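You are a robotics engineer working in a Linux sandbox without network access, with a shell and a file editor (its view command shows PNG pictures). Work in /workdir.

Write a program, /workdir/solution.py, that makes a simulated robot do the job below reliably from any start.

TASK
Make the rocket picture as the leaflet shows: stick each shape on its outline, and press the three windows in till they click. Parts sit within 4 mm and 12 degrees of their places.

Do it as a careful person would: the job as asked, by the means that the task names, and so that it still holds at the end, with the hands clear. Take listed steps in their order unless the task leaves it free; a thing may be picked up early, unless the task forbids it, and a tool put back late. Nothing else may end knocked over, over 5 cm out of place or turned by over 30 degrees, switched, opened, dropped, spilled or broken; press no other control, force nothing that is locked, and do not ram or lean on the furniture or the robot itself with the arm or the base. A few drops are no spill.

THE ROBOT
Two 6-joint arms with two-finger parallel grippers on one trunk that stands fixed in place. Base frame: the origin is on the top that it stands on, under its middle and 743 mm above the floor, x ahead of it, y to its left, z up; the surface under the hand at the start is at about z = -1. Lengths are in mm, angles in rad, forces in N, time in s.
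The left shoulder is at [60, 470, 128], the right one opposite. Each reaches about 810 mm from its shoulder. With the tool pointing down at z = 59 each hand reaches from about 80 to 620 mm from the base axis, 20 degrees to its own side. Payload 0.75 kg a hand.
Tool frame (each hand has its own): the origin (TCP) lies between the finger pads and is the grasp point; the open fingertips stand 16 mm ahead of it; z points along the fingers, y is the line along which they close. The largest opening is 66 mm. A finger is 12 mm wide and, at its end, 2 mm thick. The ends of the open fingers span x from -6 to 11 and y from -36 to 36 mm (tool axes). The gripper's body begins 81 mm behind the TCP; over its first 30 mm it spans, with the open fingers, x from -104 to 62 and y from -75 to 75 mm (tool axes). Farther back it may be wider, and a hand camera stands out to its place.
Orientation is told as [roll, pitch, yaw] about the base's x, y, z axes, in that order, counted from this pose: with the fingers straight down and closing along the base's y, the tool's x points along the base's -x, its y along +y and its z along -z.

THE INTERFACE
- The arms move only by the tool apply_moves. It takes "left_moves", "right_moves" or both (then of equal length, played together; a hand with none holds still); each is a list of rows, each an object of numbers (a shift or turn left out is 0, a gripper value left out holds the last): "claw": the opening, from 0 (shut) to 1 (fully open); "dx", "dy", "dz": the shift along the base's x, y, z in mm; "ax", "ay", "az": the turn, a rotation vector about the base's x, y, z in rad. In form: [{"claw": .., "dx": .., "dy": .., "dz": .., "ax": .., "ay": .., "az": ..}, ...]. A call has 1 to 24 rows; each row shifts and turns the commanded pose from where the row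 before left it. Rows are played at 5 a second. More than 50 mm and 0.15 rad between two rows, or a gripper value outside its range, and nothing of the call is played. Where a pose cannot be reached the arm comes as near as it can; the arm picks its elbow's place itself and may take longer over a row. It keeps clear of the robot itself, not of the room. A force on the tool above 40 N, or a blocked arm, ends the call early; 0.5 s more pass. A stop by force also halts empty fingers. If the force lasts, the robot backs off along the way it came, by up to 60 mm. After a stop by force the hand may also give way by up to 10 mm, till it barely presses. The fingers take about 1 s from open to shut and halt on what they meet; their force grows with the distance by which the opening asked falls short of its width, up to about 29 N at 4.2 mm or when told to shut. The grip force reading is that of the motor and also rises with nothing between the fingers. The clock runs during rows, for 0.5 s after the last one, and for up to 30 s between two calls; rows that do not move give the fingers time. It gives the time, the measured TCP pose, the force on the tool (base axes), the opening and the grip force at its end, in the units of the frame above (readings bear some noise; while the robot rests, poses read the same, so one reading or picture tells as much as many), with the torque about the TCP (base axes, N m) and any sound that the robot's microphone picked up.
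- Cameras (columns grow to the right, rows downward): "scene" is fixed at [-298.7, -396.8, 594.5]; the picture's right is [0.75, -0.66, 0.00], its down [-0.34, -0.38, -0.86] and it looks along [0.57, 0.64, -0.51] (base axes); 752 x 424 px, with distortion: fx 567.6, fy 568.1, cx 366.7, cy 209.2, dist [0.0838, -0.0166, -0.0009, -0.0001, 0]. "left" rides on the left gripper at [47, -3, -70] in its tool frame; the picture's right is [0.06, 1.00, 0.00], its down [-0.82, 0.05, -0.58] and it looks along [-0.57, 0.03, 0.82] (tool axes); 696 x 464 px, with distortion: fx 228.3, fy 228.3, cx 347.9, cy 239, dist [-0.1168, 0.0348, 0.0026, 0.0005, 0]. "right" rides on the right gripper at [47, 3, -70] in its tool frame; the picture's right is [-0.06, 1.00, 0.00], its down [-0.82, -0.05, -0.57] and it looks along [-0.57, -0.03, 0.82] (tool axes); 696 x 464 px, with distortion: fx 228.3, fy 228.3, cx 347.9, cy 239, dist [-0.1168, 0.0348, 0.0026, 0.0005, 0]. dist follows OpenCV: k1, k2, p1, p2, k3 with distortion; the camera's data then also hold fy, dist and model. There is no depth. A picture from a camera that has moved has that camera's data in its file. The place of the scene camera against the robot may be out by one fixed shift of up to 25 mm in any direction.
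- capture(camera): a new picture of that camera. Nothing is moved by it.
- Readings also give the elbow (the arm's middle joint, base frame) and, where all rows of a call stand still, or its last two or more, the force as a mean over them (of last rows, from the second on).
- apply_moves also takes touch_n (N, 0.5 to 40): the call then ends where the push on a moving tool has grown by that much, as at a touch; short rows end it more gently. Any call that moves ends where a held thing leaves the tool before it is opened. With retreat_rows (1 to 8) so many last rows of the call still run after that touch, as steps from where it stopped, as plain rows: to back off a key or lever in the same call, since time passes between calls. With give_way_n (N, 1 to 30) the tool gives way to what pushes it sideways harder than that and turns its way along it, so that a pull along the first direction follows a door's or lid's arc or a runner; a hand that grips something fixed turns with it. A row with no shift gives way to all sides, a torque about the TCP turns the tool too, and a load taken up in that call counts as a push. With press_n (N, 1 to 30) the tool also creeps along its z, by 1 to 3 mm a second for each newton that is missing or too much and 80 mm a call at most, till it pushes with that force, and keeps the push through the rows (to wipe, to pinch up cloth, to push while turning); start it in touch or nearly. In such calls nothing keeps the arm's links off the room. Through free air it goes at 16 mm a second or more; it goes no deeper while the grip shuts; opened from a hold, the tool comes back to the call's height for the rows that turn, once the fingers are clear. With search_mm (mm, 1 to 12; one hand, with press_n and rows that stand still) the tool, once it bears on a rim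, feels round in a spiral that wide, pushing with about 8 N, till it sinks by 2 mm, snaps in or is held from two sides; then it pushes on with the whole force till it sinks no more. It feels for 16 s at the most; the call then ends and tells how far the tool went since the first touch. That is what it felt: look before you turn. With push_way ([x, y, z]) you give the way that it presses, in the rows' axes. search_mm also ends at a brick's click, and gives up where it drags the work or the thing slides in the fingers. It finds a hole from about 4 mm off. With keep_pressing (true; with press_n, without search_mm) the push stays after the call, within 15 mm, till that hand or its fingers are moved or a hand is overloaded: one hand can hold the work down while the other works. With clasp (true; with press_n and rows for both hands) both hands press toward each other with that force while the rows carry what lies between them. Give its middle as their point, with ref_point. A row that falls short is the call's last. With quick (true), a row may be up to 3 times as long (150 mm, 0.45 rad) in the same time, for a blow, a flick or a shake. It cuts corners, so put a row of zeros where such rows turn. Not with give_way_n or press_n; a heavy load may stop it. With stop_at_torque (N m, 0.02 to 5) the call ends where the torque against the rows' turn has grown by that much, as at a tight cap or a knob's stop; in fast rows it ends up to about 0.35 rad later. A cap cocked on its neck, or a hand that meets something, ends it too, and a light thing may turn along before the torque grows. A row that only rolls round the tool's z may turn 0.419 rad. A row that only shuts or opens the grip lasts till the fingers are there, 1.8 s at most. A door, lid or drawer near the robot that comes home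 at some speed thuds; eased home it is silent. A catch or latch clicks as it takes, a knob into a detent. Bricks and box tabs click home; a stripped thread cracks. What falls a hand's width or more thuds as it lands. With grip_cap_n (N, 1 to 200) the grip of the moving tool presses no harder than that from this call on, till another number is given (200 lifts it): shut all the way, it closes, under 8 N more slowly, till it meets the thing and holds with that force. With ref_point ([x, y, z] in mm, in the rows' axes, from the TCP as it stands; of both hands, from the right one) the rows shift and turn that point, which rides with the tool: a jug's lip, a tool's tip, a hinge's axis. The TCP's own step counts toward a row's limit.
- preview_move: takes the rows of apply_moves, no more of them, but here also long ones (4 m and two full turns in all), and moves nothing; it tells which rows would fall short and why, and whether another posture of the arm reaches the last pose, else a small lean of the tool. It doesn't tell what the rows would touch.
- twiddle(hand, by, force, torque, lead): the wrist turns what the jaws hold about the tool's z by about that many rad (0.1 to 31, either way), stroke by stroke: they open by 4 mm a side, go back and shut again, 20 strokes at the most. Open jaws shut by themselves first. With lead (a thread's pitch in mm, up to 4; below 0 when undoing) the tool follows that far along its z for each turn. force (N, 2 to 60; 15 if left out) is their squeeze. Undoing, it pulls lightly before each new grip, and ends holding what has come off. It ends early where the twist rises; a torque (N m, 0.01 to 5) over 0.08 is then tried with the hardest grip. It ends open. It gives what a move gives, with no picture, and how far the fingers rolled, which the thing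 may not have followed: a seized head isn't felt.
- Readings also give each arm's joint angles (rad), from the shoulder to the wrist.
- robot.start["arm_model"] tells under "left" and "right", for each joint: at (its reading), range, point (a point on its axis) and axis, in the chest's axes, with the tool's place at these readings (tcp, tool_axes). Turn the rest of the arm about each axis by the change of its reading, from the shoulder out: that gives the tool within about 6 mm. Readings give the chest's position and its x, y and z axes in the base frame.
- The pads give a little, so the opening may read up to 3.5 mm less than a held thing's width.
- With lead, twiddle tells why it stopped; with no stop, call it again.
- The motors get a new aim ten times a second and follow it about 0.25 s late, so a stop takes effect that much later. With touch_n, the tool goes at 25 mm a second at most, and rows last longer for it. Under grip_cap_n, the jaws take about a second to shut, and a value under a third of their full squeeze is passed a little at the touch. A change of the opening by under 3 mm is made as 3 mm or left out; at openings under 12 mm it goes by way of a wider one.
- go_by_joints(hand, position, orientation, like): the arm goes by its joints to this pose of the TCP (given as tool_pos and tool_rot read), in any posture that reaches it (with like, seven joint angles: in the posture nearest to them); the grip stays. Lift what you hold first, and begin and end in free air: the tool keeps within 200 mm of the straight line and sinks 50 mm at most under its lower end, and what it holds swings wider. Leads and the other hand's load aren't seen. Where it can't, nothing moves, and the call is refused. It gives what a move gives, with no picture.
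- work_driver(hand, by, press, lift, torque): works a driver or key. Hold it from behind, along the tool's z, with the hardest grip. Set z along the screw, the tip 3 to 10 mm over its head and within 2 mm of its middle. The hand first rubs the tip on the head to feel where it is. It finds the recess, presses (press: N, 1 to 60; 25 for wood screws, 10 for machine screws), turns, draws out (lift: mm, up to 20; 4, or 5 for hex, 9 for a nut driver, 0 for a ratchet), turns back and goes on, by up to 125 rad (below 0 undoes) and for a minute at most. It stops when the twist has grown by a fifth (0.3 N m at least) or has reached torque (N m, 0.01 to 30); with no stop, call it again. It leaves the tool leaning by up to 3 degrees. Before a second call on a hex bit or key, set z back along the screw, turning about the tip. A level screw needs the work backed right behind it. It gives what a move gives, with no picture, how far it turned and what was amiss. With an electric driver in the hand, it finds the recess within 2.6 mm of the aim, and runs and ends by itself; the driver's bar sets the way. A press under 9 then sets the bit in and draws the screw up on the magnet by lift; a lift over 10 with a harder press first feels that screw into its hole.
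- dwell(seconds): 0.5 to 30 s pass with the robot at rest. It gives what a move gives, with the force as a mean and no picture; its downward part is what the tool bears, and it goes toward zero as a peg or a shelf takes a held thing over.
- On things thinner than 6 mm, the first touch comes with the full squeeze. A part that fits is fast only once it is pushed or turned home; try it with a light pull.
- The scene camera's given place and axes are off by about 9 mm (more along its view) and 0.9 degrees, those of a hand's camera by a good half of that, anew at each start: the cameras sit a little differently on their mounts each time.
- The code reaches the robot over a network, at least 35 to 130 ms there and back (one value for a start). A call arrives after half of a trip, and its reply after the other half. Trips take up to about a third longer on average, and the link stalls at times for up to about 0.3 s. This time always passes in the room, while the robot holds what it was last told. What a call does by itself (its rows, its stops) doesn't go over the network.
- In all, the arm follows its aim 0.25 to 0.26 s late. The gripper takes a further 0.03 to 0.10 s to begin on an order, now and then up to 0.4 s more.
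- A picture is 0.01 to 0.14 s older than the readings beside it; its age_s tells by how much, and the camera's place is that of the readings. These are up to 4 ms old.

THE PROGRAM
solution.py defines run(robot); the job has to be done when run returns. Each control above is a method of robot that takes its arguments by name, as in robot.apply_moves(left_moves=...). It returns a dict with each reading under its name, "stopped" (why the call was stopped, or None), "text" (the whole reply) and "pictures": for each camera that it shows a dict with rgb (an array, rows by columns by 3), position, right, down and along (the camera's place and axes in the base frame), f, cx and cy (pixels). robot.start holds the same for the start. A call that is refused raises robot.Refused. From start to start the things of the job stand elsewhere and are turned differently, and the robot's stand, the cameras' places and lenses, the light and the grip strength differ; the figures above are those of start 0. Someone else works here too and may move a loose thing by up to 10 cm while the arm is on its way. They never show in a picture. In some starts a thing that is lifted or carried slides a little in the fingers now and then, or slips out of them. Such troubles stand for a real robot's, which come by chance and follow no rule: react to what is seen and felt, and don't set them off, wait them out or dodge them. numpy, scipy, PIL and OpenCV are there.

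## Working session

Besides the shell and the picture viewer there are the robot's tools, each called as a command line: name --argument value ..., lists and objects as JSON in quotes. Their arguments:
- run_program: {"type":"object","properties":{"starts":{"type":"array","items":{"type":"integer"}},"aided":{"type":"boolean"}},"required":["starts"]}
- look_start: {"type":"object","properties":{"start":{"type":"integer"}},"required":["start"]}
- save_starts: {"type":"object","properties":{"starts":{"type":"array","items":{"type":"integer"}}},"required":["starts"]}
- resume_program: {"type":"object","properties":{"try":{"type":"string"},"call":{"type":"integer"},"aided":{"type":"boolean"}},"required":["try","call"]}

Start 0 reads:
time: 0.0
left_tool_pos: [315.6, 358.7, 262.5]
left_tool_rot: [0.009, 0.017, 0.0]
left_wrist_force: [-0.3, 0.6, 0.9]
left_ft_torque: [0.03, 0.01, 0.05]
left_opening: 66.0
left_finger_force: 0.1
left_joint angles: [0.412, -0.248, 0.0, 1.723, -0.002, 1.688, 0.41]
left_elbow: [46.1, 476.0, 432.8]
right_tool_pos: [349.4, -37.5, 201.5]
right_tool_rot: [-0.017, 0.012, 0.009]
right_wrist_force: [-0.1, 0.1, 0.2]
right_ft_torque: [0.01, -0.03, -0.02]
right_opening: 66.0
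right_finger_force: 0.0
right_joint angles: [0.981, 0.679, 0.0, 0.632, 0.002, 1.854, 0.972]
right_elbow: [190.9, -274.8, 324.0]
chest position: [-0.1, 0.2, 128.1]
chest axes: [[1.0, 0.0, 0.0], [0.0, 1.0, 0.0], [0.0, 0.0, 1.0]]
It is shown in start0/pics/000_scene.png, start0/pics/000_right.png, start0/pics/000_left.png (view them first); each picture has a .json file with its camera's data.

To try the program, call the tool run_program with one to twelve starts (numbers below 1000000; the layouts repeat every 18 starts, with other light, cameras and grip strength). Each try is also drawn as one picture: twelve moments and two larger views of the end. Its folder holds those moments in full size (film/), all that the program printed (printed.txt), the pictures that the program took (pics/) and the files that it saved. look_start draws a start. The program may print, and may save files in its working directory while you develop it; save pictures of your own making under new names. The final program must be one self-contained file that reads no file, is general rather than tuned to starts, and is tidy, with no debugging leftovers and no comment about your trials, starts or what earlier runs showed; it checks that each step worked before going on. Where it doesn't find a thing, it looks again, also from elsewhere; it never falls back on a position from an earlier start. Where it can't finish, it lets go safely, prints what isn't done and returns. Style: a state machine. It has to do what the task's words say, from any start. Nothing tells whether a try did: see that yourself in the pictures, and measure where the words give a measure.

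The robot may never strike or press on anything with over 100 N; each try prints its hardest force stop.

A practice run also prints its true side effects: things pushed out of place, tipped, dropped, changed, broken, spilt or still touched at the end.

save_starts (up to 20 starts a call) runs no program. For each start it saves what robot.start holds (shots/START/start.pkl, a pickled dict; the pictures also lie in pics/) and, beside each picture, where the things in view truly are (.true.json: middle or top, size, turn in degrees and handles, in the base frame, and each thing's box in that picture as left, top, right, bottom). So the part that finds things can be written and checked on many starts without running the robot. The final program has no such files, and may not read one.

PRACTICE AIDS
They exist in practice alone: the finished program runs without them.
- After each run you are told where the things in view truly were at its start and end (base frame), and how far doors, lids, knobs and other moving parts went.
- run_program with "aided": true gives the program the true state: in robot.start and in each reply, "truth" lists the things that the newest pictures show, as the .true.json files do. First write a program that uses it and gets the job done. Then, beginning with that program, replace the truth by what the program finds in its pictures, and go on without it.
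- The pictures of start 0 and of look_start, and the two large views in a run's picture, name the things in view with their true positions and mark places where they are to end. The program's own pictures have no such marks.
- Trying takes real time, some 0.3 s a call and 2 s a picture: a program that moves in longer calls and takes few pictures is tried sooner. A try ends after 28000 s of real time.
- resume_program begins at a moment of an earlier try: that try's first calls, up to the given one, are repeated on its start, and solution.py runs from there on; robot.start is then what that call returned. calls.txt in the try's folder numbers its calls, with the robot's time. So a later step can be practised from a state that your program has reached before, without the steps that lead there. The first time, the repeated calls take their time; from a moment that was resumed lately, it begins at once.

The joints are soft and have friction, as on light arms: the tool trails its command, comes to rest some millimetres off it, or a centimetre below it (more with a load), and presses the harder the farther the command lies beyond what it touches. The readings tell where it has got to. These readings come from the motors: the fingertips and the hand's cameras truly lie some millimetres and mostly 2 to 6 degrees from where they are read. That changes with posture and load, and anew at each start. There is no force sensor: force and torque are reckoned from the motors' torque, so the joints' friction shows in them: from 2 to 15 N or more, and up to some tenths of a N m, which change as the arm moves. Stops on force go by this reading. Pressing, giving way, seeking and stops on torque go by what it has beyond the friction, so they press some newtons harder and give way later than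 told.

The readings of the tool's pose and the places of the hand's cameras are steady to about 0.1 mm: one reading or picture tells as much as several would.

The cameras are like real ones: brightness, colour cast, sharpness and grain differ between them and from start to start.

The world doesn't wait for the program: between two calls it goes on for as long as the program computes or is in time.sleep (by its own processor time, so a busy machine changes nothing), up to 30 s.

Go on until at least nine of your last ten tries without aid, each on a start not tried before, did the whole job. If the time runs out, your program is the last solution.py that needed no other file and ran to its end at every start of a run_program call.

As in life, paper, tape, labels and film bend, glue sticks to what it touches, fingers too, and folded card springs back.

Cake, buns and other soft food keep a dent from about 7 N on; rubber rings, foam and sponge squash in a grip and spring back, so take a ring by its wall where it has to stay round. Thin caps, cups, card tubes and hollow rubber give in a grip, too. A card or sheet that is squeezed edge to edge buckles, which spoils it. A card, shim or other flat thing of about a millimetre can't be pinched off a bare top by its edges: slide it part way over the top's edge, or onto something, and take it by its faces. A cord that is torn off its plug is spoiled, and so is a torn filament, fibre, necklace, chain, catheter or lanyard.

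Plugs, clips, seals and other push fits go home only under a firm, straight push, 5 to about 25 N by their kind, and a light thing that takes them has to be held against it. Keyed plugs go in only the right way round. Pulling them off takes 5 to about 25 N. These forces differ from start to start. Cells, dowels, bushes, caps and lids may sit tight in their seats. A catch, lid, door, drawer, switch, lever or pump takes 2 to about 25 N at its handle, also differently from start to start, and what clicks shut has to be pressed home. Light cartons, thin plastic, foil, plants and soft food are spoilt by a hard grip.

```bash
cd /workdir; ls -laR . | head -50; for f in start0/pics/*.json; do echo $f; cat $f; echo; done; nproc; free -g; python3 -c "import cv2, scipy, numpy; print(cv2.__version__, scipy.__version__, numpy.__version__)"
```

```text
.:
total 16
drwxr-xr-x  4 agent agent 4096 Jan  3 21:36 .
drwxr-xr-x 22 root  root  4096 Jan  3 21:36 ..
drwxr-xr-x  2 agent agent 4096 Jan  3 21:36 pics
drwxr-xr-x  3 agent agent 4096 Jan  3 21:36 start0

./pics:
total 8
drwxr-xr-x 2 agent agent 4096 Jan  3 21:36 .
drwxr-xr-x 4 agent agent 4096 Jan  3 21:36 ..

./start0:
total 12
drwxr-xr-x 3 agent agent 4096 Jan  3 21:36 .
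drwxr-xr-x 4 agent agent 4096 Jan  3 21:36 ..
drwxr-xr-x 2 agent agent 4096 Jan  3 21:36 pics

./start0/pics:
total 1400
drwxr-xr-x 2 agent agent   4096 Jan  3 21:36 .
drwxr-xr-x 3 agent agent   4096 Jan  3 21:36 ..
-rw-r--r-- 1 agent agent    273 Jan  1  1970 000_left.json
-rw-r--r-- 1 agent agent 500043 Jan  1  1970 000_left.png
-rw-r--r-- 1 agent agent    274 Jan  1  1970 000_right.json
-rw-r--r-- 1 agent agent 413404 Jan  1  1970 000_right.png
-rw-r--r-- 1 agent agent    277 Jan  1  1970 000_scene.json
-rw-r--r-- 1 agent agent 495380 Jan  1  1970 000_scene.png
start0/pics/000_left.json
{"position": [270.1, 354.5, 333.2], "right": [-0.0591, 0.9982, 0.0098], "down": [0.8265, 0.0435, 0.5613], "along": [0.5598, 0.0413, -0.8276], "f": 228.3, "cx": 347.9, "cy": 239.0, "fy": 228.3, "dist": [-0.1168, 0.0348, 0.0026, 0.0005, 0], "model": "radial", "age_s": 0.052}
start0/pics/000_right.json
{"position": [302.8, -34.4, 271.3], "right": [0.0507, 0.9985, -0.0177], "down": [0.8243, -0.0318, 0.5653], "along": [0.5639, -0.0433, -0.8247], "f": 228.3, "cx": 347.9, "cy": 239.0, "fy": 228.3, "dist": [-0.1168, 0.0348, 0.0026, 0.0005, 0], "model": "radial", "age_s": 0.03}
start0/pics/000_scene.json
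{"position": [-298.7, -396.8, 594.5], "right": [0.7496, -0.6619, 0.0], "down": [-0.3375, -0.3822, -0.8602], "along": [0.5694, 0.6449, -0.5099], "f": 567.6, "cx": 366.7, "cy": 209.2, "fy": 568.1, "dist": [0.0838, -0.0166, -0.0009, -0.0001, 0], "model": "radial", "age_s": 0.092}
2
               total        used        free      shared  buff/cache   available
Mem:               3           0           3           0           0           3
Swap:              0           0           0
4.12.0 1.16.1 2.3.5
```

View /workdir/start0/pics/000_scene.png

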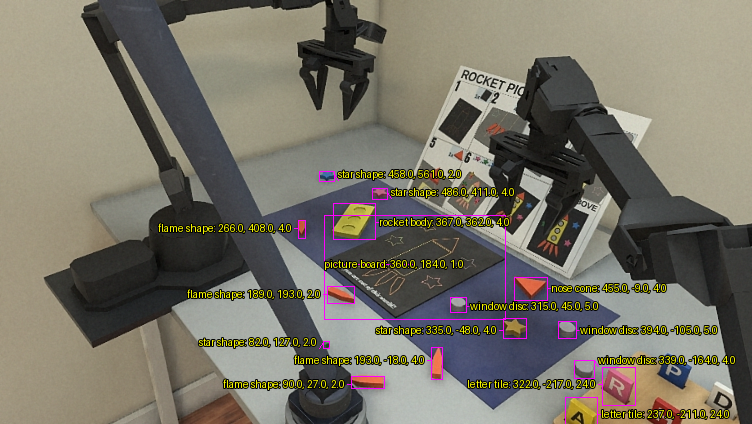

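View /workdir/start0/pics/000_right.png

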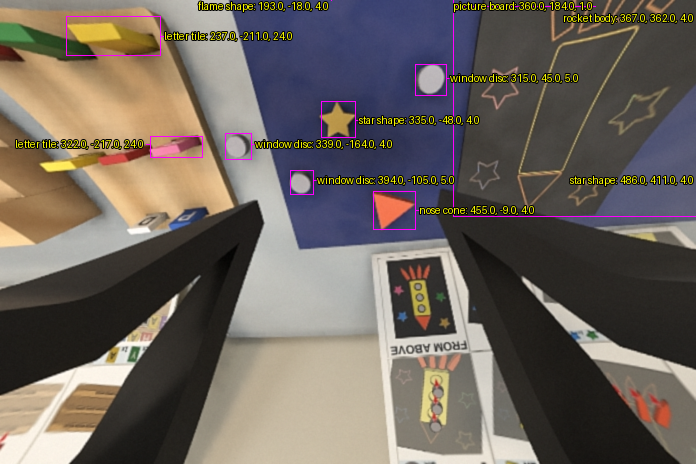

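View /workdir/start0/pics/000_left.png

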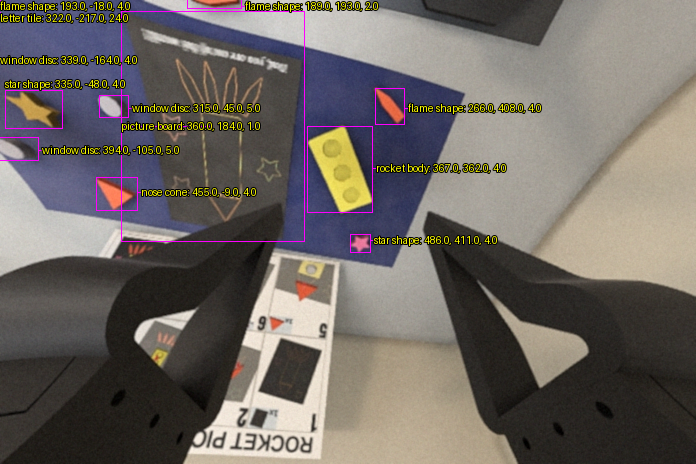

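save_starts --starts '[0,1,2,3,4,5,6,7,8,9,10,11,12,13,14,15,16,17]'

```text
shots/0: start.pkl, pics/000_scene.true.json, pics/000_right.true.json, pics/000_left.true.json
shots/1: start.pkl, pics/000_scene.true.json, pics/000_right.true.json, pics/000_left.true.json
shots/2: start.pkl, pics/000_scene.true.json, pics/000_right.true.json, pics/000_left.true.json
shots/3: start.pkl, pics/000_scene.true.json, pics/000_right.true.json, pics/000_left.true.json
shots/4: start.pkl, pics/000_scene.true.json, pics/000_right.true.json, pics/000_left.true.json
shots/5: start.pkl, pics/000_scene.true.json, pics/000_right.true.json, pics/000_left.true.json
shots/6: start.pkl, pics/000_scene.true.json, pics/000_right.true.json, pics/000_left.true.json
shots/7: start.pkl, pics/000_scene.true.json, pics/000_right.true.json, pics/000_left.true.json
shots/8: start.pkl, pics/000_scene.true.json, pics/000_right.true.json, pics/000_left.true.json
shots/9: start.pkl, pics/000_scene.true.json, pics/000_right.true.json, pics/000_left.true.json
shots/10: start.pkl, pics/000_scene.true.json, pics/000_right.true.json, pics/000_left.true.json
shots/11: start.pkl, pics/000_scene.true.json, pics/000_right.true.json, pics/000_left.true.json
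shots/12: start.pkl, pics/000_scene.true.json, pics/000_right.true.json, pics/000_left.true.json
shots/13: start.pkl, pics/000_scene.true.json, pics/000_right.true.json, pics/000_left.true.json
shots/14: start.pkl, pics/000_scene.true.json, pics/000_right.true.json, pics/000_left.true.json
shots/15: start.pkl, pics/000_scene.true.json, pics/000_right.true.json, pics/000_left.true.json
shots/16: start.pkl, pics/000_scene.true.json, pics/000_right.true.json, pics/000_left.true.json
shots/17: start.pkl, pics/000_scene.true.json, pics/000_right.true.json, pics/000_left.true.json
```

```bash
cd /workdir; ls -R shots/0; for f in shots/0/pics/*.true.json; do echo $f; cat $f; echo; done; python3 -c "
import pickle
d=pickle.load(open('shots/0/start.pkl','rb'))
for k,v in d.items():
    if k=='pictures':
        for c,p in v.items(): print(c,{a:(b if a!='rgb' else b.shape) for a,b in p.items()})
    else: print(k,repr(v))
"
```

```text
shots/0:
pics
start.pkl

shots/0/pics:
000_left.json
000_left.png
000_left.true.json
000_right.json
000_right.png
000_right.true.json
000_scene.json
000_scene.png
000_scene.true.json
shots/0/pics/000_left.true.json
{"time_s": 0.0, "things": [{"name": "picture board", "centre": [360.0, 184.0, 1.0], "size": [200.0, 270.0, 4.0], "yaw": -94.0, "tilt": 0, "foot_top_z": [-1.0, 3.0], "box": [121, 11, 304, 241]}, {"name": "rocket body", "centre": [367.0, 362.0, 4.0], "size": [54.0, 120.0, 10.0], "yaw": -60.0, "tilt": 0, "foot_top_z": [-1.0, 9.0], "box": [307, 126, 372, 212]}, {"name": "nose cone", "centre": [455.0, -9.0, 4.0], "size": [54.0, 46.0, 10.0], "yaw": -115.0, "tilt": 0, "foot_top_z": [-1.0, 9.0], "box": [96, 177, 137, 210]}, {"name": "flame shape", "centre": [189.0, 193.0, 2.0], "size": [13.0, 52.0, 10.0], "yaw": 14.0, "tilt": 0, "foot_top_z": [-3.0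, 7.0], "box": [187, -19, 241, 8]}, {"name": "flame shape", "centre": [266.0, 408.0, 4.0], "size": [13.0, 52.0, 10.0], "yaw": -37.0, "tilt": 0, "foot_top_z": [-1.0, 9.0], "box": [375, 88, 404, 124]}, {"name": "flame shape", "centre": [193.0, -18.0, 4.0], "size": [13.0, 52.0, 10.0], "yaw": 127.0, "tilt": 3, "foot_top_z": [-3.0, 10.0], "box": [-421, -383, -36, -61]}, {"name": "flame shape", "centre": [90.0, 27.0, 2.0], "size": [13.0, 52.0, 10.0], "yaw": -136.0, "tilt": 0, "foot_top_z": [-3.0, 7.0]}, {"name": "star shape", "centre": [335.0, -48.0, 4.0], "size": [36.0, 34.0, 10.0], "yaw": 81.0, "tilt": 0, "foot_top_z": [-1.0, 9.0], "box": [5, 90, 62, 128]}, {"name": "star shape", "centre": [458.0, 561.0, 2.0], "size": [36.0, 34.0, 10.0], "yaw": -80.0, "tilt": 0, "foot_top_z": [-3.0, 7.0]}, {"name": "star shape", "centre": [82.0, 127.0, 2.0], "size": [36.0, 34.0, 10.0], "yaw": 25.0, "tilt": 0, "foot_top_z": [-3.0, 7.0]}, {"name": "star shape", "centre": [486.0, 411.0, 4.0], "size": [36.0, 34.0, 10.0], "yaw": 127.0, "tilt": 0, "foot_top_z": [-1.0, 9.0], "box": [350, 234, 370, 252]}, {"name": "window disc", "centre": [394.0, -105.0, 5.0], "size": [24.0, 24.0, 13.0], "yaw": 16.0, "tilt": 0, "foot_top_z": [-1.0, 12.0], "box": [-9, 137, 38, 160]}, {"name": "window disc", "centre": [339.0, -164.0, 4.0], "size": [24.0, 24.0, 13.0], "yaw": 89.0, "tilt": 0, "foot_top_z": [-3.0, 10.0], "box": [-229, 35, -98, 89]}, {"name": "window disc", "centre": [315.0, 45.0, 5.0], "size": [24.0, 24.0, 13.0], "yaw": 25.0, "tilt": 0, "foot_top_z": [-1.0, 12.0], "box": [99, 95, 128, 117]}, {"name": "letter tile", "centre": [322.0, -217.0, 24.0], "size": [32.0, 8.0, 44.0], "yaw": -94.0, "tilt": 0, "foot_top_z": [2.0, 46.0], "box": [-630, -98, -360, -5]}, {"name": "letter tile", "centre": [237.0, -211.0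, 24.0], "size": [32.0, 8.0, 44.0], "yaw": -94.0, "tilt": 0, "foot_top_z": [2.0, 46.0]}]}
shots/0/pics/000_right.true.json
{"time_s": 0.0, "things": [{"name": "picture board", "centre": [360.0, 184.0, 1.0], "size": [200.0, 270.0, 4.0], "yaw": -94.0, "tilt": 0, "foot_top_z": [-1.0, 3.0], "box": [453, -493, 1343, 216]}, {"name": "rocket body", "centre": [367.0, 362.0, 4.0], "size": [54.0, 120.0, 10.0], "yaw": -60.0, "tilt": 0, "foot_top_z": [-1.0, 9.0], "box": [759, -391, 1535, 138]}, {"name": "nose cone", "centre": [455.0, -9.0, 4.0], "size": [54.0, 46.0, 10.0], "yaw": -115.0, "tilt": 0, "foot_top_z": [-1.0, 9.0], "box": [373, 191, 415, 229]}, {"name": "flame shape", "centre": [189.0, 193.0, 2.0], "size": [13.0, 52.0, 10.0], "yaw": 14.0, "tilt": 0, "foot_top_z": [-3.0, 7.0]}, {"name": "flame shape", "centre": [266.0, 408.0, 4.0], "size": [13.0, 52.0, 10.0], "yaw": -37.0, "tilt": 0, "foot_top_z": [-1.0, 9.0]}, {"name": "flame shape", "centre": [193.0, -18.0, 4.0], "size": [13.0, 52.0, 10.0], "yaw": 127.0, "tilt": 3, "foot_top_z": [-3.0, 10.0], "box": [335, -99, 367, -65]}, {"name": "flame shape", "centre": [90.0, 27.0, 2.0], "size": [13.0, 52.0, 10.0], "yaw": -136.0, "tilt": 0, "foot_top_z": [-3.0, 7.0]}, {"name": "star shape", "centre": [335.0, -48.0, 4.0], "size": [36.0, 34.0, 10.0], "yaw": 81.0, "tilt": 0, "foot_top_z": [-1.0, 9.0], "box": [321, 101, 355, 137]}, {"name": "star shape", "centre": [458.0, 561.0, 2.0], "size": [36.0, 34.0, 10.0], "yaw": -80.0, "tilt": 0, "foot_top_z": [-3.0, 7.0]}, {"name": "star shape", "centre": [82.0, 127.0, 2.0], "size": [36.0, 34.0, 10.0], "yaw": 25.0, "tilt": 0, "foot_top_z": [-3.0, 7.0]}, {"name": "star shape", "centre": [486.0, 411.0, 4.0], "size": [36.0, 34.0, 10.0], "yaw": 127.0, "tilt": 0, "foot_top_z": [-1.0, 9.0], "box": [725,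 162, 839, 203]}, {"name": "window disc", "centre": [394.0, -105.0, 5.0], "size": [24.0, 24.0, 13.0], "yaw": 16.0, "tilt": 0, "foot_top_z": [-1.0, 12.0], "box": [290, 170, 313, 194]}, {"name": "window disc", "centre": [339.0, -164.0, 4.0], "size": [24.0, 24.0, 13.0], "yaw": 89.0, "tilt": 0, "foot_top_z": [-3.0, 10.0], "box": [225, 133, 251, 159]}, {"name": "window disc", "centre": [315.0, 45.0, 5.0], "size": [24.0, 24.0, 13.0], "yaw": 25.0, "tilt": 0, "foot_top_z": [-1.0, 12.0], "box": [415, 64, 446, 95]}, {"name": "letter tile", "centre": [322.0, -217.0, 24.0], "size": [32.0, 8.0, 44.0], "yaw": -94.0, "tilt": 0, "foot_top_z": [2.0, 46.0], "box": [150, 136, 202, 157]}, {"name": "letter tile", "centre": [237.0, -211.0, 24.0], "size": [32.0, 8.0, 44.0], "yaw": -94.0, "tilt": 0, "foot_top_z": [2.0, 46.0], "box": [66, 16, 160, 55]}]}
shots/0/pics/000_scene.true.json
{"time_s": 0.0, "things": [{"name": "picture board", "centre": [360.0, 184.0, 1.0], "size": [200.0, 270.0, 4.0], "yaw": -94.0, "tilt": 0, "foot_top_z": [-1.0, 3.0], "box": [324, 215, 505, 319]}, {"name": "rocket body", "centre": [367.0, 362.0, 4.0], "size": [54.0, 120.0, 10.0], "yaw": -60.0, "tilt": 0, "foot_top_z": [-1.0, 9.0], "box": [333, 203, 375, 239]}, {"name": "nose cone", "centre": [455.0, -9.0, 4.0], "size": [54.0, 46.0, 10.0], "yaw": -115.0, "tilt": 0, "foot_top_z": [-1.0, 9.0], "box": [514, 277, 547, 300]}, {"name": "flame shape", "centre": [189.0, 193.0, 2.0], "size": [13.0, 52.0, 10.0], "yaw": 14.0, "tilt": 0, "foot_top_z": [-3.0, 7.0], "box": [327, 286, 354, 303]}, {"name": "flame shape", "centre": [266.0, 408.0, 4.0], "size": [13.0, 52.0, 10.0], "yaw": -37.0, "tilt": 0, "foot_top_z": [-1.0, 9.0], "box": [298, 220, 305, 238]}, {"name": "flame shape", "centre": [193.0, -18.0, 4.0], "size": [13.0, 52.0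, 10.0], "yaw": 127.0, "tilt": 3, "foot_top_z": [-3.0, 10.0], "box": [431, 347, 442, 379]}, {"name": "flame shape", "centre": [90.0, 27.0, 2.0], "size": [13.0, 52.0, 10.0], "yaw": -136.0, "tilt": 0, "foot_top_z": [-3.0, 7.0], "box": [351, 376, 384, 388]}, {"name": "star shape", "centre": [335.0, -48.0, 4.0], "size": [36.0, 34.0, 10.0], "yaw": 81.0, "tilt": 0, "foot_top_z": [-1.0, 9.0], "box": [503, 318, 526, 338]}, {"name": "star shape", "centre": [458.0, 561.0, 2.0], "size": [36.0, 34.0, 10.0], "yaw": -80.0, "tilt": 0, "foot_top_z": [-3.0, 7.0], "box": [319, 171, 334, 181]}, {"name": "star shape", "centre": [82.0, 127.0, 2.0], "size": [36.0, 34.0, 10.0], "yaw": 25.0, "tilt": 0, "foot_top_z": [-3.0, 7.0], "box": [323, 341, 329, 348]}, {"name": "star shape", "centre": [486.0, 411.0, 4.0], "size": [36.0, 34.0, 10.0], "yaw": 127.0, "tilt": 0, "foot_top_z": [-1.0, 9.0], "box": [372, 188, 387, 199]}, {"name": "window disc", "centre": [394.0, -105.0, 5.0], "size": [24.0, 24.0, 13.0], "yaw": 16.0, "tilt": 0, "foot_top_z": [-1.0, 12.0], "box": [558, 321, 576, 338]}, {"name": "window disc", "centre": [339.0, -164.0, 4.0], "size": [24.0, 24.0, 13.0], "yaw": 89.0, "tilt": 0, "foot_top_z": [-3.0, 10.0], "box": [574, 360, 594, 378]}, {"name": "window disc", "centre": [315.0, 45.0, 5.0], "size": [24.0, 24.0, 13.0], "yaw": 25.0, "tilt": 0, "foot_top_z": [-1.0, 12.0], "box": [450, 297, 466, 312]}, {"name": "letter tile", "centre": [322.0, -217.0, 24.0], "size": [32.0, 8.0, 44.0], "yaw": -94.0, "tilt": 0, "foot_top_z": [2.0, 46.0], "box": [602, 367, 635, 405]}, {"name": "letter tile", "centre": [237.0, -211.0, 24.0], "size": [32.0, 8.0, 44.0], "yaw": -94.0, "tilt": 0, "foot_top_z": [2.0, 46.0], "box": [565, 397, 597, 429]}]}
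stopped None
text 'time: 0.0\nleft_tool_pos: [315.6, 358.7, 262.5]\nleft_tool_rot: [0.009, 0.017, 0.0]\nleft_wrist_force: [-0.3, 0.6, 0.9]\nleft_ft_torque: [0.03, 0.01, 0.05]\nleft_opening: 66.0\nleft_finger_force: 0.1\nleft_joint angles: [0.412, -0.248, 0.0, 1.723, -0.002, 1.688, 0.41]\nleft_elbow: [46.1, 476.0, 432.8]\nright_tool_pos: [349.4, -37.5, 201.5]\nright_tool_rot: [-0.017, 0.012, 0.009]\nright_wrist_force: [-0.1, 0.1, 0.2]\nright_ft_torque: [0.01, -0.03, -0.02]\nright_opening: 66.0\nright_finger_force: 0.0\nright_joint angles: [0.981, 0.679, 0.0, 0.632, 0.002, 1.854, 0.972]\nright_elbow: [190.9, -274.8, 324.0]\nchest position: [-0.1, 0.2, 128.1]\nchest axes: [[1.0, 0.0, 0.0], [0.0, 1.0, 0.0], [0.0, 0.0, 1.0]]'
time 0.0
left_tool_pos [315.6, 358.7, 262.5]
left_tool_rot [0.009, 0.017, 0.0]
left_wrist_force [-0.3, 0.6, 0.9]
left_ft_torque [0.03, 0.01, 0.05]
left_opening 66.0
left_finger_force 0.1
left_joint angles [0.412, -0.248, 0.0, 1.723, -0.002, 1.688, 0.41]
left_elbow [46.1, 476.0, 432.8]
right_tool_pos [349.4, -37.5, 201.5]
right_tool_rot [-0.017, 0.012, 0.009]
right_wrist_force [-0.1, 0.1, 0.2]
right_ft_torque [0.01, -0.03, -0.02]
right_opening 66.0
right_finger_force 0.0
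right_joint angles [0.981, 0.679, 0.0, 0.632, 0.002, 1.854, 0.972]
right_elbow [190.9, -274.8, 324.0]
chest position [-0.1, 0.2, 128.1]
chest axes [[1.0, 0.0, 0.0], [0.0, 1.0, 0.0], [0.0, 0.0, 1.0]]
scene {'position': array([-298.7, -396.8,  594.5]), 'right': array([ 0.7496, -0.6619,  0.    ]), 'down': array([-0.3375, -0.3822, -0.8602]), 'along': array([ 0.5694,  0.6449, -0.5099]), 'f': 567.6, 'cx': 366.7, 'cy': 209.2, 'fy': 568.1, 'dist': array([ 0.0838, -0.0166, -0.0009, -0.0001,  0.    ]), 'model': 'radial', 'age_s': 0.092, 'rgb': (424, 752, 3)}
right {'position': array([302.8, -34.4, 271.3]), 'right': array([ 0.0507,  0.9985, -0.0177]), 'down': array([ 0.8243, -0.0318,  0.5653]), 'along': array([ 0.5639, -0.0433, -0.8247]), 'f': 228.3, 'cx': 347.9, 'cy': 239.0, 'fy': 228.3, 'dist': array([-0.1168,  0.0348,  0.0026,  0.0005,  0.    ]), 'model': 'radial', 'age_s': 0.03, 'rgb': (464, 696, 3)}
left {'position': array([270.1, 354.5, 333.2]), 'right': array([-0.0591,  0.9982,  0.0098]), 'down': array([0.8265, 0.0435, 0.5613]), 'along': array([ 0.5598,  0.0413, -0.8276]), 'f': 228.3, 'cx': 347.9, 'cy': 239.0, 'fy': 228.3, 'dist': array([-0.1168,  0.0348,  0.0026,  0.0005,  0.    ]), 'model': 'radial', 'age_s': 0.052, 'rgb': (464, 696, 3)}
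arm_model {'left': {'at': [0.4112, -0.24766, 0.0, 1.72229, -0.00105, 1.68721, 0.40963], 'range': [[-3.05433, 3.05433], [-1.81514, 1.22173], [0.0, 0.0], [0.03491, 3.10669], [-3.05433, 3.05433], [-1.8326, 2.19911], [-3.05433, 3.05433]], 'point': [[60.0, 470.0, -48.0], [60.0, 470.0, 0.0], [60.0, 470.0, 0.0], [45.5, 476.3, 305.5], [228.0, 396.8, 324.7], [319.2, 357.0, 334.3], [317.4, 357.9, 229.6]], 'axis': [[0.0, 0.0, -1.0], [0.3997, 0.9167, 0.0], [0.0, 0.0, 0.0], [0.3997, 0.9167, 0.0], [-0.9124, 0.3978, -0.0961], [0.3996, 0.9167, 0.0011], [0.018, -0.009, 0.9998]], 'slides': [False, False, False, False, False, False, False], 'tcp': [315.7, 358.8, 134.6], 'tool_axes': [[-0.9999, 0.0005, 0.0172], [0.0007, 1.0, 0.009], [-0.0172, 0.009, -0.9998]]}, 'right': {'at': [0.98035, 0.67893, 0.0, 0.63181, 0.00209, 1.85267, 0.97128], 'range': [[-3.05433, 3.05433], [-1.81514, 1.22173], [0.0, 0.0], [0.03491, 3.10669], [-3.05433, 3.05433], [-1.8326, 2.19911], [-3.05433, 3.05433]], 'point': [[60.0, -470.0, -48.0], [60.0, -470.0, 0.0], [60.0, -470.0, 0.0], [190.7, -275.0, 196.1], [298.3, -114.5, 247.6], [352.1, -34.2, 273.3], [350.7, -36.0, 168.6]], 'axis': [[0.0, 0.0, 1.0], [-0.8307, 0.5568, 0.0], [0.0, 0.0, 0.0], [-0.8307, 0.5568, 0.0], [0.538, 0.8027, 0.2572], [-0.8309, 0.5563, 0.0019], [-0.0137, -0.017, -0.9998]], 'slides': [False, False, False, False, False, False, False], 'tcp': [349.4, -37.6, 73.6], 'tool_axes': [[-0.9999, -0.0086, 0.0131], [-0.0089, 0.9998, -0.0169], [-0.0129, -0.017, -0.9998]]}}
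```

```bash
cd /workdir; mkdir -p tmp; cat > tmp/mont.py <<'E'
import pickle,numpy as np,cv2,json,glob
for cam in ['scene','left','right']:
  for g in range(3):
    ims=[]
    for s in range(g*6,g*6+6):
        d=pickle.load(open(f'shots/{s}/start.pkl','rb'))
        im=d['pictures'][cam]['rgb'][:,:,::-1].copy()
        cv2.putText(im,str(s),(5,25),0,0.8,(0,255,0),2)
        ims.append(im)
    cv2.imwrite(f'tmp/m_{cam}{g}.png',np.vstack([np.hstack(ims[i:i+2]) for i in (0,2,4)]))
for s in range(18):
    seen={}
    for f in glob.glob(f'shots/{s}/pics/*.true.json'):
        for t in json.load(open(f))['things']:
            seen[(t['name'],tuple(t['centre']))]=t
    d=pickle.load(open(f'shots/{s}/start.pkl','rb'))
    print(s,d['left_tool_pos'],d['right_tool_pos'],d['chest position'],d['pictures']['scene']['position'],d['arm_model']['left']['point'][0],d['arm_model']['right']['point'][0])
    for k in sorted(seen):
        t=seen[k];print('   ',t['name'],t['centre'],t['size'],t['yaw'],t['tilt'],t['foot_top_z'],{a:b for a,b in t.items() if a not in('name','centre','size','yaw','tilt','foot_top_z','box')})
E
python3 tmp/mont.py > tmp/all.txt; head -120 tmp/all.txt
```

```text
0 [315.6, 358.7, 262.5] [349.4, -37.5, 201.5] [-0.1, 0.2, 128.1] [-298.7 -396.8  594.5] [60.0, 470.0, -48.0] [60.0, -470.0, -48.0]
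    flame shape [90.0, 27.0, 2.0] [13.0, 52.0, 10.0] -136.0 0 [-3.0, 7.0] {}
    flame shape [189.0, 193.0, 2.0] [13.0, 52.0, 10.0] 14.0 0 [-3.0, 7.0] {}
    flame shape [193.0, -18.0, 4.0] [13.0, 52.0, 10.0] 127.0 3 [-3.0, 10.0] {}
    flame shape [266.0, 408.0, 4.0] [13.0, 52.0, 10.0] -37.0 0 [-1.0, 9.0] {}
    letter tile [237.0, -211.0, 24.0] [32.0, 8.0, 44.0] -94.0 0 [2.0, 46.0] {}
    letter tile [322.0, -217.0, 24.0] [32.0, 8.0, 44.0] -94.0 0 [2.0, 46.0] {}
    nose cone [455.0, -9.0, 4.0] [54.0, 46.0, 10.0] -115.0 0 [-1.0, 9.0] {}
    picture board [360.0, 184.0, 1.0] [200.0, 270.0, 4.0] -94.0 0 [-1.0, 3.0] {}
    rocket body [367.0, 362.0, 4.0] [54.0, 120.0, 10.0] -60.0 0 [-1.0, 9.0] {}
    star shape [82.0, 127.0, 2.0] [36.0, 34.0, 10.0] 25.0 0 [-3.0, 7.0] {}
    star shape [335.0, -48.0, 4.0] [36.0, 34.0, 10.0] 81.0 0 [-1.0, 9.0] {}
    star shape [458.0, 561.0, 2.0] [36.0, 34.0, 10.0] -80.0 0 [-3.0, 7.0] {}
    star shape [486.0, 411.0, 4.0] [36.0, 34.0, 10.0] 127.0 0 [-1.0, 9.0] {}
    window disc [315.0, 45.0, 5.0] [24.0, 24.0, 13.0] 25.0 0 [-1.0, 12.0] {}
    window disc [339.0, -164.0, 4.0] [24.0, 24.0, 13.0] 89.0 0 [-3.0, 10.0] {}
    window disc [394.0, -105.0, 5.0] [24.0, 24.0, 13.0] 16.0 0 [-1.0, 12.0] {}
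1 [388.4, 150.2, 197.7] [311.8, -165.6, 261.0] [0.1, -0.0, 128.1] [-201.1  516.1  579. ] [60.0, 470.0, -48.0] [60.0, -470.0, -48.0]
    flame shape [62.0, 94.0, -2.0] [13.0, 52.0, 10.0] 102.0 0 [-7.0, 3.0] {}
    flame shape [299.0, -323.0, -1.0] [13.0, 52.0, 10.0] 14.0 2 [-7.0, 5.0] {}
    flame shape [324.0, -162.0, 0.0] [13.0, 52.0, 10.0] 160.0 0 [-5.0, 5.0] {}
    flame shape [473.0, 174.0, 0.0] [13.0, 52.0, 10.0] -13.0 0 [-5.0, 5.0] {}
    leaflet [624.0, -44.0, 126.0] [420.0, 193.0, 265.0] -94.0 0 [-7.0, 259.0] {}
    letter tile [301.0, -398.0, 20.0] [32.0, 8.0, 44.0] -96.0 0 [-2.0, 42.0] {}
    nose cone [428.0, -254.0, 0.0] [54.0, 46.0, 10.0] 138.0 0 [-5.0, 5.0] {}
    picture board [356.0, 1.0, -3.0] [200.0, 270.0, 4.0] -96.0 0 [-5.0, -1.0] {}
    rocket body [248.0, 293.0, 0.0] [54.0, 120.0, 10.0] -125.0 0 [-5.0, 5.0] {}
    star shape [146.0, 37.0, -2.0] [36.0, 34.0, 10.0] -26.0 0 [-7.0, 3.0] {}
    star shape [289.0, -240.0, 0.0] [36.0, 34.0, 10.0] -92.0 0 [-5.0, 5.0] {}
    star shape [350.0, 145.0, 0.0] [36.0, 34.0, 10.0] 84.0 0 [-5.0, 5.0] {}
    star shape [379.0, -166.0, 0.0] [36.0, 34.0, 10.0] -139.0 0 [-5.0, 5.0] {}
    window disc [155.0, -30.0, 0.0] [24.0, 24.0, 13.0] -83.0 0 [-7.0, 6.0] {}
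    window disc [234.0, -158.0, 1.0] [24.0, 24.0, 13.0] -167.0 0 [-5.0, 8.0] {}
    window disc [435.0, -168.0, 1.0] [24.0, 24.0, 13.0] -27.0 0 [-5.0, 8.0] {}
2 [347.5, 60.4, 233.0] [277.3, -220.7, 324.6] [0.2, 0.0, 128.0] [-156.  -433.1  834.5] [60.0, 470.0, -48.0] [60.0, -470.0, -48.0]
    flame shape [71.0, -113.0, 2.0] [13.0, 52.0, 10.0] -128.0 0 [-3.0, 7.0] {}
    flame shape [167.0, 160.0, 2.0] [13.0, 52.0, 10.0] 92.0 0 [-3.0, 7.0] {}
    flame shape [362.0, 292.0, 3.0] [13.0, 52.0, 10.0] -100.0 0 [-2.0, 8.0] {}
    flame shape [499.0, 171.0, 3.0] [13.0, 52.0, 10.0] 165.0 0 [-2.0, 8.0] {}
    leaflet [613.0, 5.0, 129.0] [420.0, 193.0, 265.0] -96.0 0 [-3.0, 262.0] {}
    letter tile [289.0, -387.0, 24.0] [32.0, 8.0, 44.0] -96.0 0 [2.0, 46.0] {}
    nose cone [349.0, -240.0, 3.0] [54.0, 46.0, 10.0] 56.0 0 [-2.0, 8.0] {}
    picture board [347.0, 19.0, 0.0] [200.0, 270.0, 4.0] -95.0 0 [-2.0, 2.0] {}
    rocket body [361.0, 203.0, 3.0] [54.0, 120.0, 10.0] -7.0 0 [-2.0, 8.0] {}
    star shape [149.0, -131.0, 2.0] [36.0, 34.0, 10.0] -178.0 0 [-3.0, 7.0] {}
    star shape [160.0, 280.0, 2.0] [36.0, 34.0, 10.0] -94.0 0 [-3.0, 7.0] {}
    star shape [267.0, -156.0, 3.0] [36.0, 34.0, 10.0] 134.0 0 [-2.0, 8.0] {}
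    star shape [472.0, 268.0, 3.0] [36.0, 34.0, 10.0] -94.0 0 [-2.0, 8.0] {}
    window disc [173.0, 89.0, 3.0] [24.0, 24.0, 13.0] -79.0 0 [-3.0, 10.0] {}
    window disc [191.0, -318.0, 3.0] [24.0, 24.0, 13.0] 153.0 0 [-3.0, 10.0] {}
    window disc [427.0, -159.0, 5.0] [24.0, 24.0, 13.0] 94.0 0 [-2.0, 11.0] {}
3 [317.9, 421.4, 254.1] [287.0, -6.8, 195.7] [0.0, -0.1, 128.0] [-353.5  370.4  816.8] [60.0, 470.0, -48.0] [60.0, -470.0, -48.0]
    flame shape [19.0, 141.0, -3.0] [13.0, 52.0, 10.0] 123.0 0 [-8.0, 2.0] {}
    flame shape [147.0, 352.0, -1.0] [13.0, 52.0, 10.0] 149.0 0 [-6.0, 4.0] {}
    flame shape [150.0, -30.0, -1.0] [13.0, 52.0, 10.0] 26.0 0 [-6.0, 4.0] {}
    flame shape [285.0, 435.0, -1.0] [13.0, 52.0, 10.0] 83.0 0 [-6.0, 4.0] {}
    letter tile [241.0, -275.0, 19.0] [32.0, 8.0, 44.0] -78.0 0 [-3.0, 41.0] {}
    letter tile [324.0, -258.0, 19.0] [32.0, 8.0, 44.0] -78.0 0 [-3.0, 41.0] {}
    nose cone [355.0, -114.0, -1.0] [54.0, 46.0, 10.0] 36.0 0 [-6.0, 4.0] {}
    picture board [253.0, 139.0, -4.0] [200.0, 270.0, 4.0] -78.0 0 [-6.0, -2.0] {}
    rocket body [283.0, 344.0, -1.0] [54.0, 120.0, 10.0] -54.0 0 [-6.0, 4.0] {}
    star shape [39.0, 309.0, -3.0] [36.0, 34.0, 10.0] -102.0 0 [-8.0, 2.0] {}
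    star shape [186.0, -147.0, -1.0] [36.0, 34.0, 10.0] -118.0 0 [-6.0, 4.0] {}
    star shape [197.0, 421.0, -1.0] [36.0, 34.0, 10.0] 63.0 0 [-6.0, 4.0] {}
    star shape [222.0, -224.0, -3.0] [36.0, 34.0, 10.0] -77.0 0 [-8.0, 2.0] {}
    window disc [193.0, -8.0, 0.0] [24.0, 24.0, 13.0] 161.0 0 [-6.0, 7.0] {}
    window disc [283.0, -15.0, 0.0] [24.0, 24.0, 13.0] -172.0 0 [-6.0, 7.0] {}
    window disc [387.0, -24.0, 0.0] [24.0, 24.0, 13.0] -9.0 0 [-6.0, 7.0] {}
4 [328.5, 129.6, 203.3] [320.9, -145.9, 236.0] [-0.1, 0.2, 128.1] [ -238.6 -1094.9  1214.1] [60.0, 470.0, -48.0] [60.0, -470.0, -48.0]
    flame shape [86.0, 296.0, 4.0] [13.0, 52.0, 10.0] 121.0 2 [-2.0, 10.0] {}
    flame shape [206.0, 384.0, 3.0] [13.0, 52.0, 10.0] 68.0 0 [-2.0, 8.0] {}
    flame shape [420.0, -137.0, 5.0] [13.0, 52.0, 10.0] -3.0 0 [0.0, 10.0] {}
    leaflet [548.0, 88.0, 131.0] [420.0, 193.0, 265.0] -83.0 0 [-2.0, 264.0] {}
    letter tile [235.0, -357.0, 25.0] [32.0, 8.0, 44.0] -83.0 0 [3.0, 47.0] {}
    letter tile [319.0, -347.0, 25.0] [32.0, 8.0, 44.0] -83.0 0 [3.0, 47.0] {}
    nose cone [376.0, -240.0, 5.0] [54.0, 46.0, 10.0] 6.0 0 [0.0, 10.0] {}
    picture board [279.0, 55.0, 2.0] [200.0, 270.0, 4.0] -83.0 0 [0.0, 4.0] {}
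    rocket body [331.0, 262.0, 5.0] [54.0, 120.0, 10.0] 10.0 0 [0.0, 10.0] {}
    star shape [236.0, 265.0, 5.0] [36.0, 34.0, 10.0] -46.0 0 [0.0, 10.0] {}
    star shape [262.0, -202.0, 5.0] [36.0, 34.0, 10.0] 97.0 0 [0.0, 10.0] {}
    star shape [325.0, 380.0, 5.0] [36.0, 34.0, 10.0] 176.0 4 [-2.0, 11.0] {}
    star shape [366.0, -134.0, 5.0] [36.0, 34.0, 10.0] -77.0 0 [0.0, 10.0] {}
    window disc [186.0, -99.0, 6.0] [24.0, 24.0, 13.0] 39.0 0 [0.0, 13.0] {}
    window disc [295.0, -85.0, 6.0] [24.0, 24.0, 13.0] -100.0 0 [0.0, 13.0] {}
    window disc [392.0, -84.0, 6.0] [24.0, 24.0, 13.0] -173.0 0 [0.0, 13.0] {}
5 [329.9, 127.6, 269.6] [288.6, -205.3, 287.2] [0.0, 0.1, 127.9] [-163.8 -845.   862.9] [60.0, 470.0, -48.0] [60.0, -470.0, -48.0]
    flame shape [88.0, 35.0, 0.0] [13.0, 52.0, 10.0] 124.0 0 [-5.0, 5.0] {}
    flame shape [130.0, -277.0, 0.0] [13.0, 52.0, 10.0] 121.0 0 [-5.0, 5.0] {}
    flame shape [225.0, 190.0, 1.0] [13.0, 52.0, 10.0] -15.0 0 [-4.0, 6.0] {}
    flame shape [302.0, -97.0, 1.0] [13.0, 52.0, 10.0] 56.0 0 [-4.0, 6.0] {}
    letter tile [269.0, -368.0, 22.0] [32.0, 8.0, 44.0] -82.0 0 [0.0, 44.0] {}
    letter tile [353.0, -357.0, 22.0] [32.0, 8.0, 44.0] -82.0 0 [0.0, 44.0] {}
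    nose cone [126.0, -156.0, 0.0] [54.0, 46.0, 10.0] -173.0 0 [-5.0, 5.0] {}
    picture board [313.0, 52.0, -2.0] [200.0, 270.0, 4.0] -83.0 0 [-4.0, 0.0] {}
    rocket body [250.0, 334.0, 1.0] [54.0, 120.0, 10.0] 2.0 0 [-4.0, 6.0] {}
    star shape [278.0, -289.0, 1.0] [36.0, 34.0, 10.0] -75.0 3 [-6.0, 7.0] {}
    star shape [367.0, -211.0, 1.0] [36.0, 34.0, 10.0] 23.0 0 [-4.0, 6.0] {}
    star shape [371.0, 224.0, 1.0] [36.0, 34.0, 10.0] -28.0 0 [-4.0, 6.0] {}
    star shape [371.0, 348.0, 1.0] [36.0, 34.0, 10.0] 65.0 0 [-4.0, 6.0] {}
    window disc [272.0, -219.0, 3.0] [24.0, 24.0, 13.0] 133.0 0 [-4.0, 9.0] {}
    window disc [354.0, -148.0, 3.0] [24.0, 24.0, 13.0] 6.0 0 [-4.0, 9.0] {}
    window disc [444.0, -142.0, 3.0] [24.0, 24.0, 13.0] -93.0 0 [-4.0, 9.0] {}
6 [302.3, 184.1, 239.9] [278.4, -68.5, 196.0] [0.1, 0.2, 128.0] [-329.3 -440.6  604.2] [60.0, 470.0, -48.0] [60.0, -470.0, -48.0]
    flame shape [69.0, 185.0, -3.0] [13.0, 52.0, 10.0] -157.0 0 [-8.0, 2.0] {}
    flame shape [126.0, 152.0, -3.0] [13.0, 52.0, 10.0] 139.0 0 [-8.0, 2.0] {}
    flame shape [375.0, -248.0, -3.0] [13.0, 52.0, 10.0] 110.0 0 [-8.0, 2.0] {}
    flame shape [388.0, -62.0, -2.0] [13.0, 52.0, 10.0] -177.0 0 [-7.0, 3.0] {}
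    letter tile [203.0, -291.0, 19.0] [32.0, 8.0, 44.0] -97.0 0 [-3.0, 41.0] {}
    letter tile [287.0, -302.0, 19.0] [32.0, 8.0, 44.0] -97.0 0 [-3.0, 41.0] {}
    nose cone [257.0, -225.0, -2.0] [54.0, 46.0, 10.0] -44.0 2 [-8.0, 3.0] {}
    picture board [346.0, 97.0, -5.0] [200.0, 270.0, 4.0] -97.0 0 [-7.0, -3.0] {}
    rocket body [436.0, 366.0, -2.0] [54.0, 120.0, 10.0] 34.0 0 [-7.0, 3.0] {}
    star shape [82.0, 265.0, -3.0] [36.0, 34.0, 10.0] -147.0 0 [-8.0, 2.0] {}
    star shape [118.0, -78.0, -3.0] [36.0, 34.0, 10.0] -135.0 0 [-8.0, 2.0] {}
    star shape [128.0, 51.0, -3.0] [36.0, 34.0, 10.0] -44.0 0 [-8.0, 2.0] {}
    star shape [279.0, 358.0, -2.0] [36.0, 34.0, 10.0] 99.0 0 [-7.0, 3.0] {}
    window disc [333.0, 212.0, 0.0] [24.0, 24.0, 13.0] 74.0 0 [-7.0, 6.0] {}
    window disc [338.0, -115.0, 0.0] [24.0, 24.0, 13.0] 126.0 0 [-7.0, 6.0] {}
    window disc [361.0, 262.0, 0.0] [24.0, 24.0, 13.0] 57.0 0 [-7.0, 6.0] {}
7 [382.6, 166.7, 201.1] [313.5, -160.9, 267.5] [0.0, -0.1, 128.1] [-60.5 -67.4 925.2] [60.0, 470.0, -48.0] [60.0, -470.0, -48.0]
```

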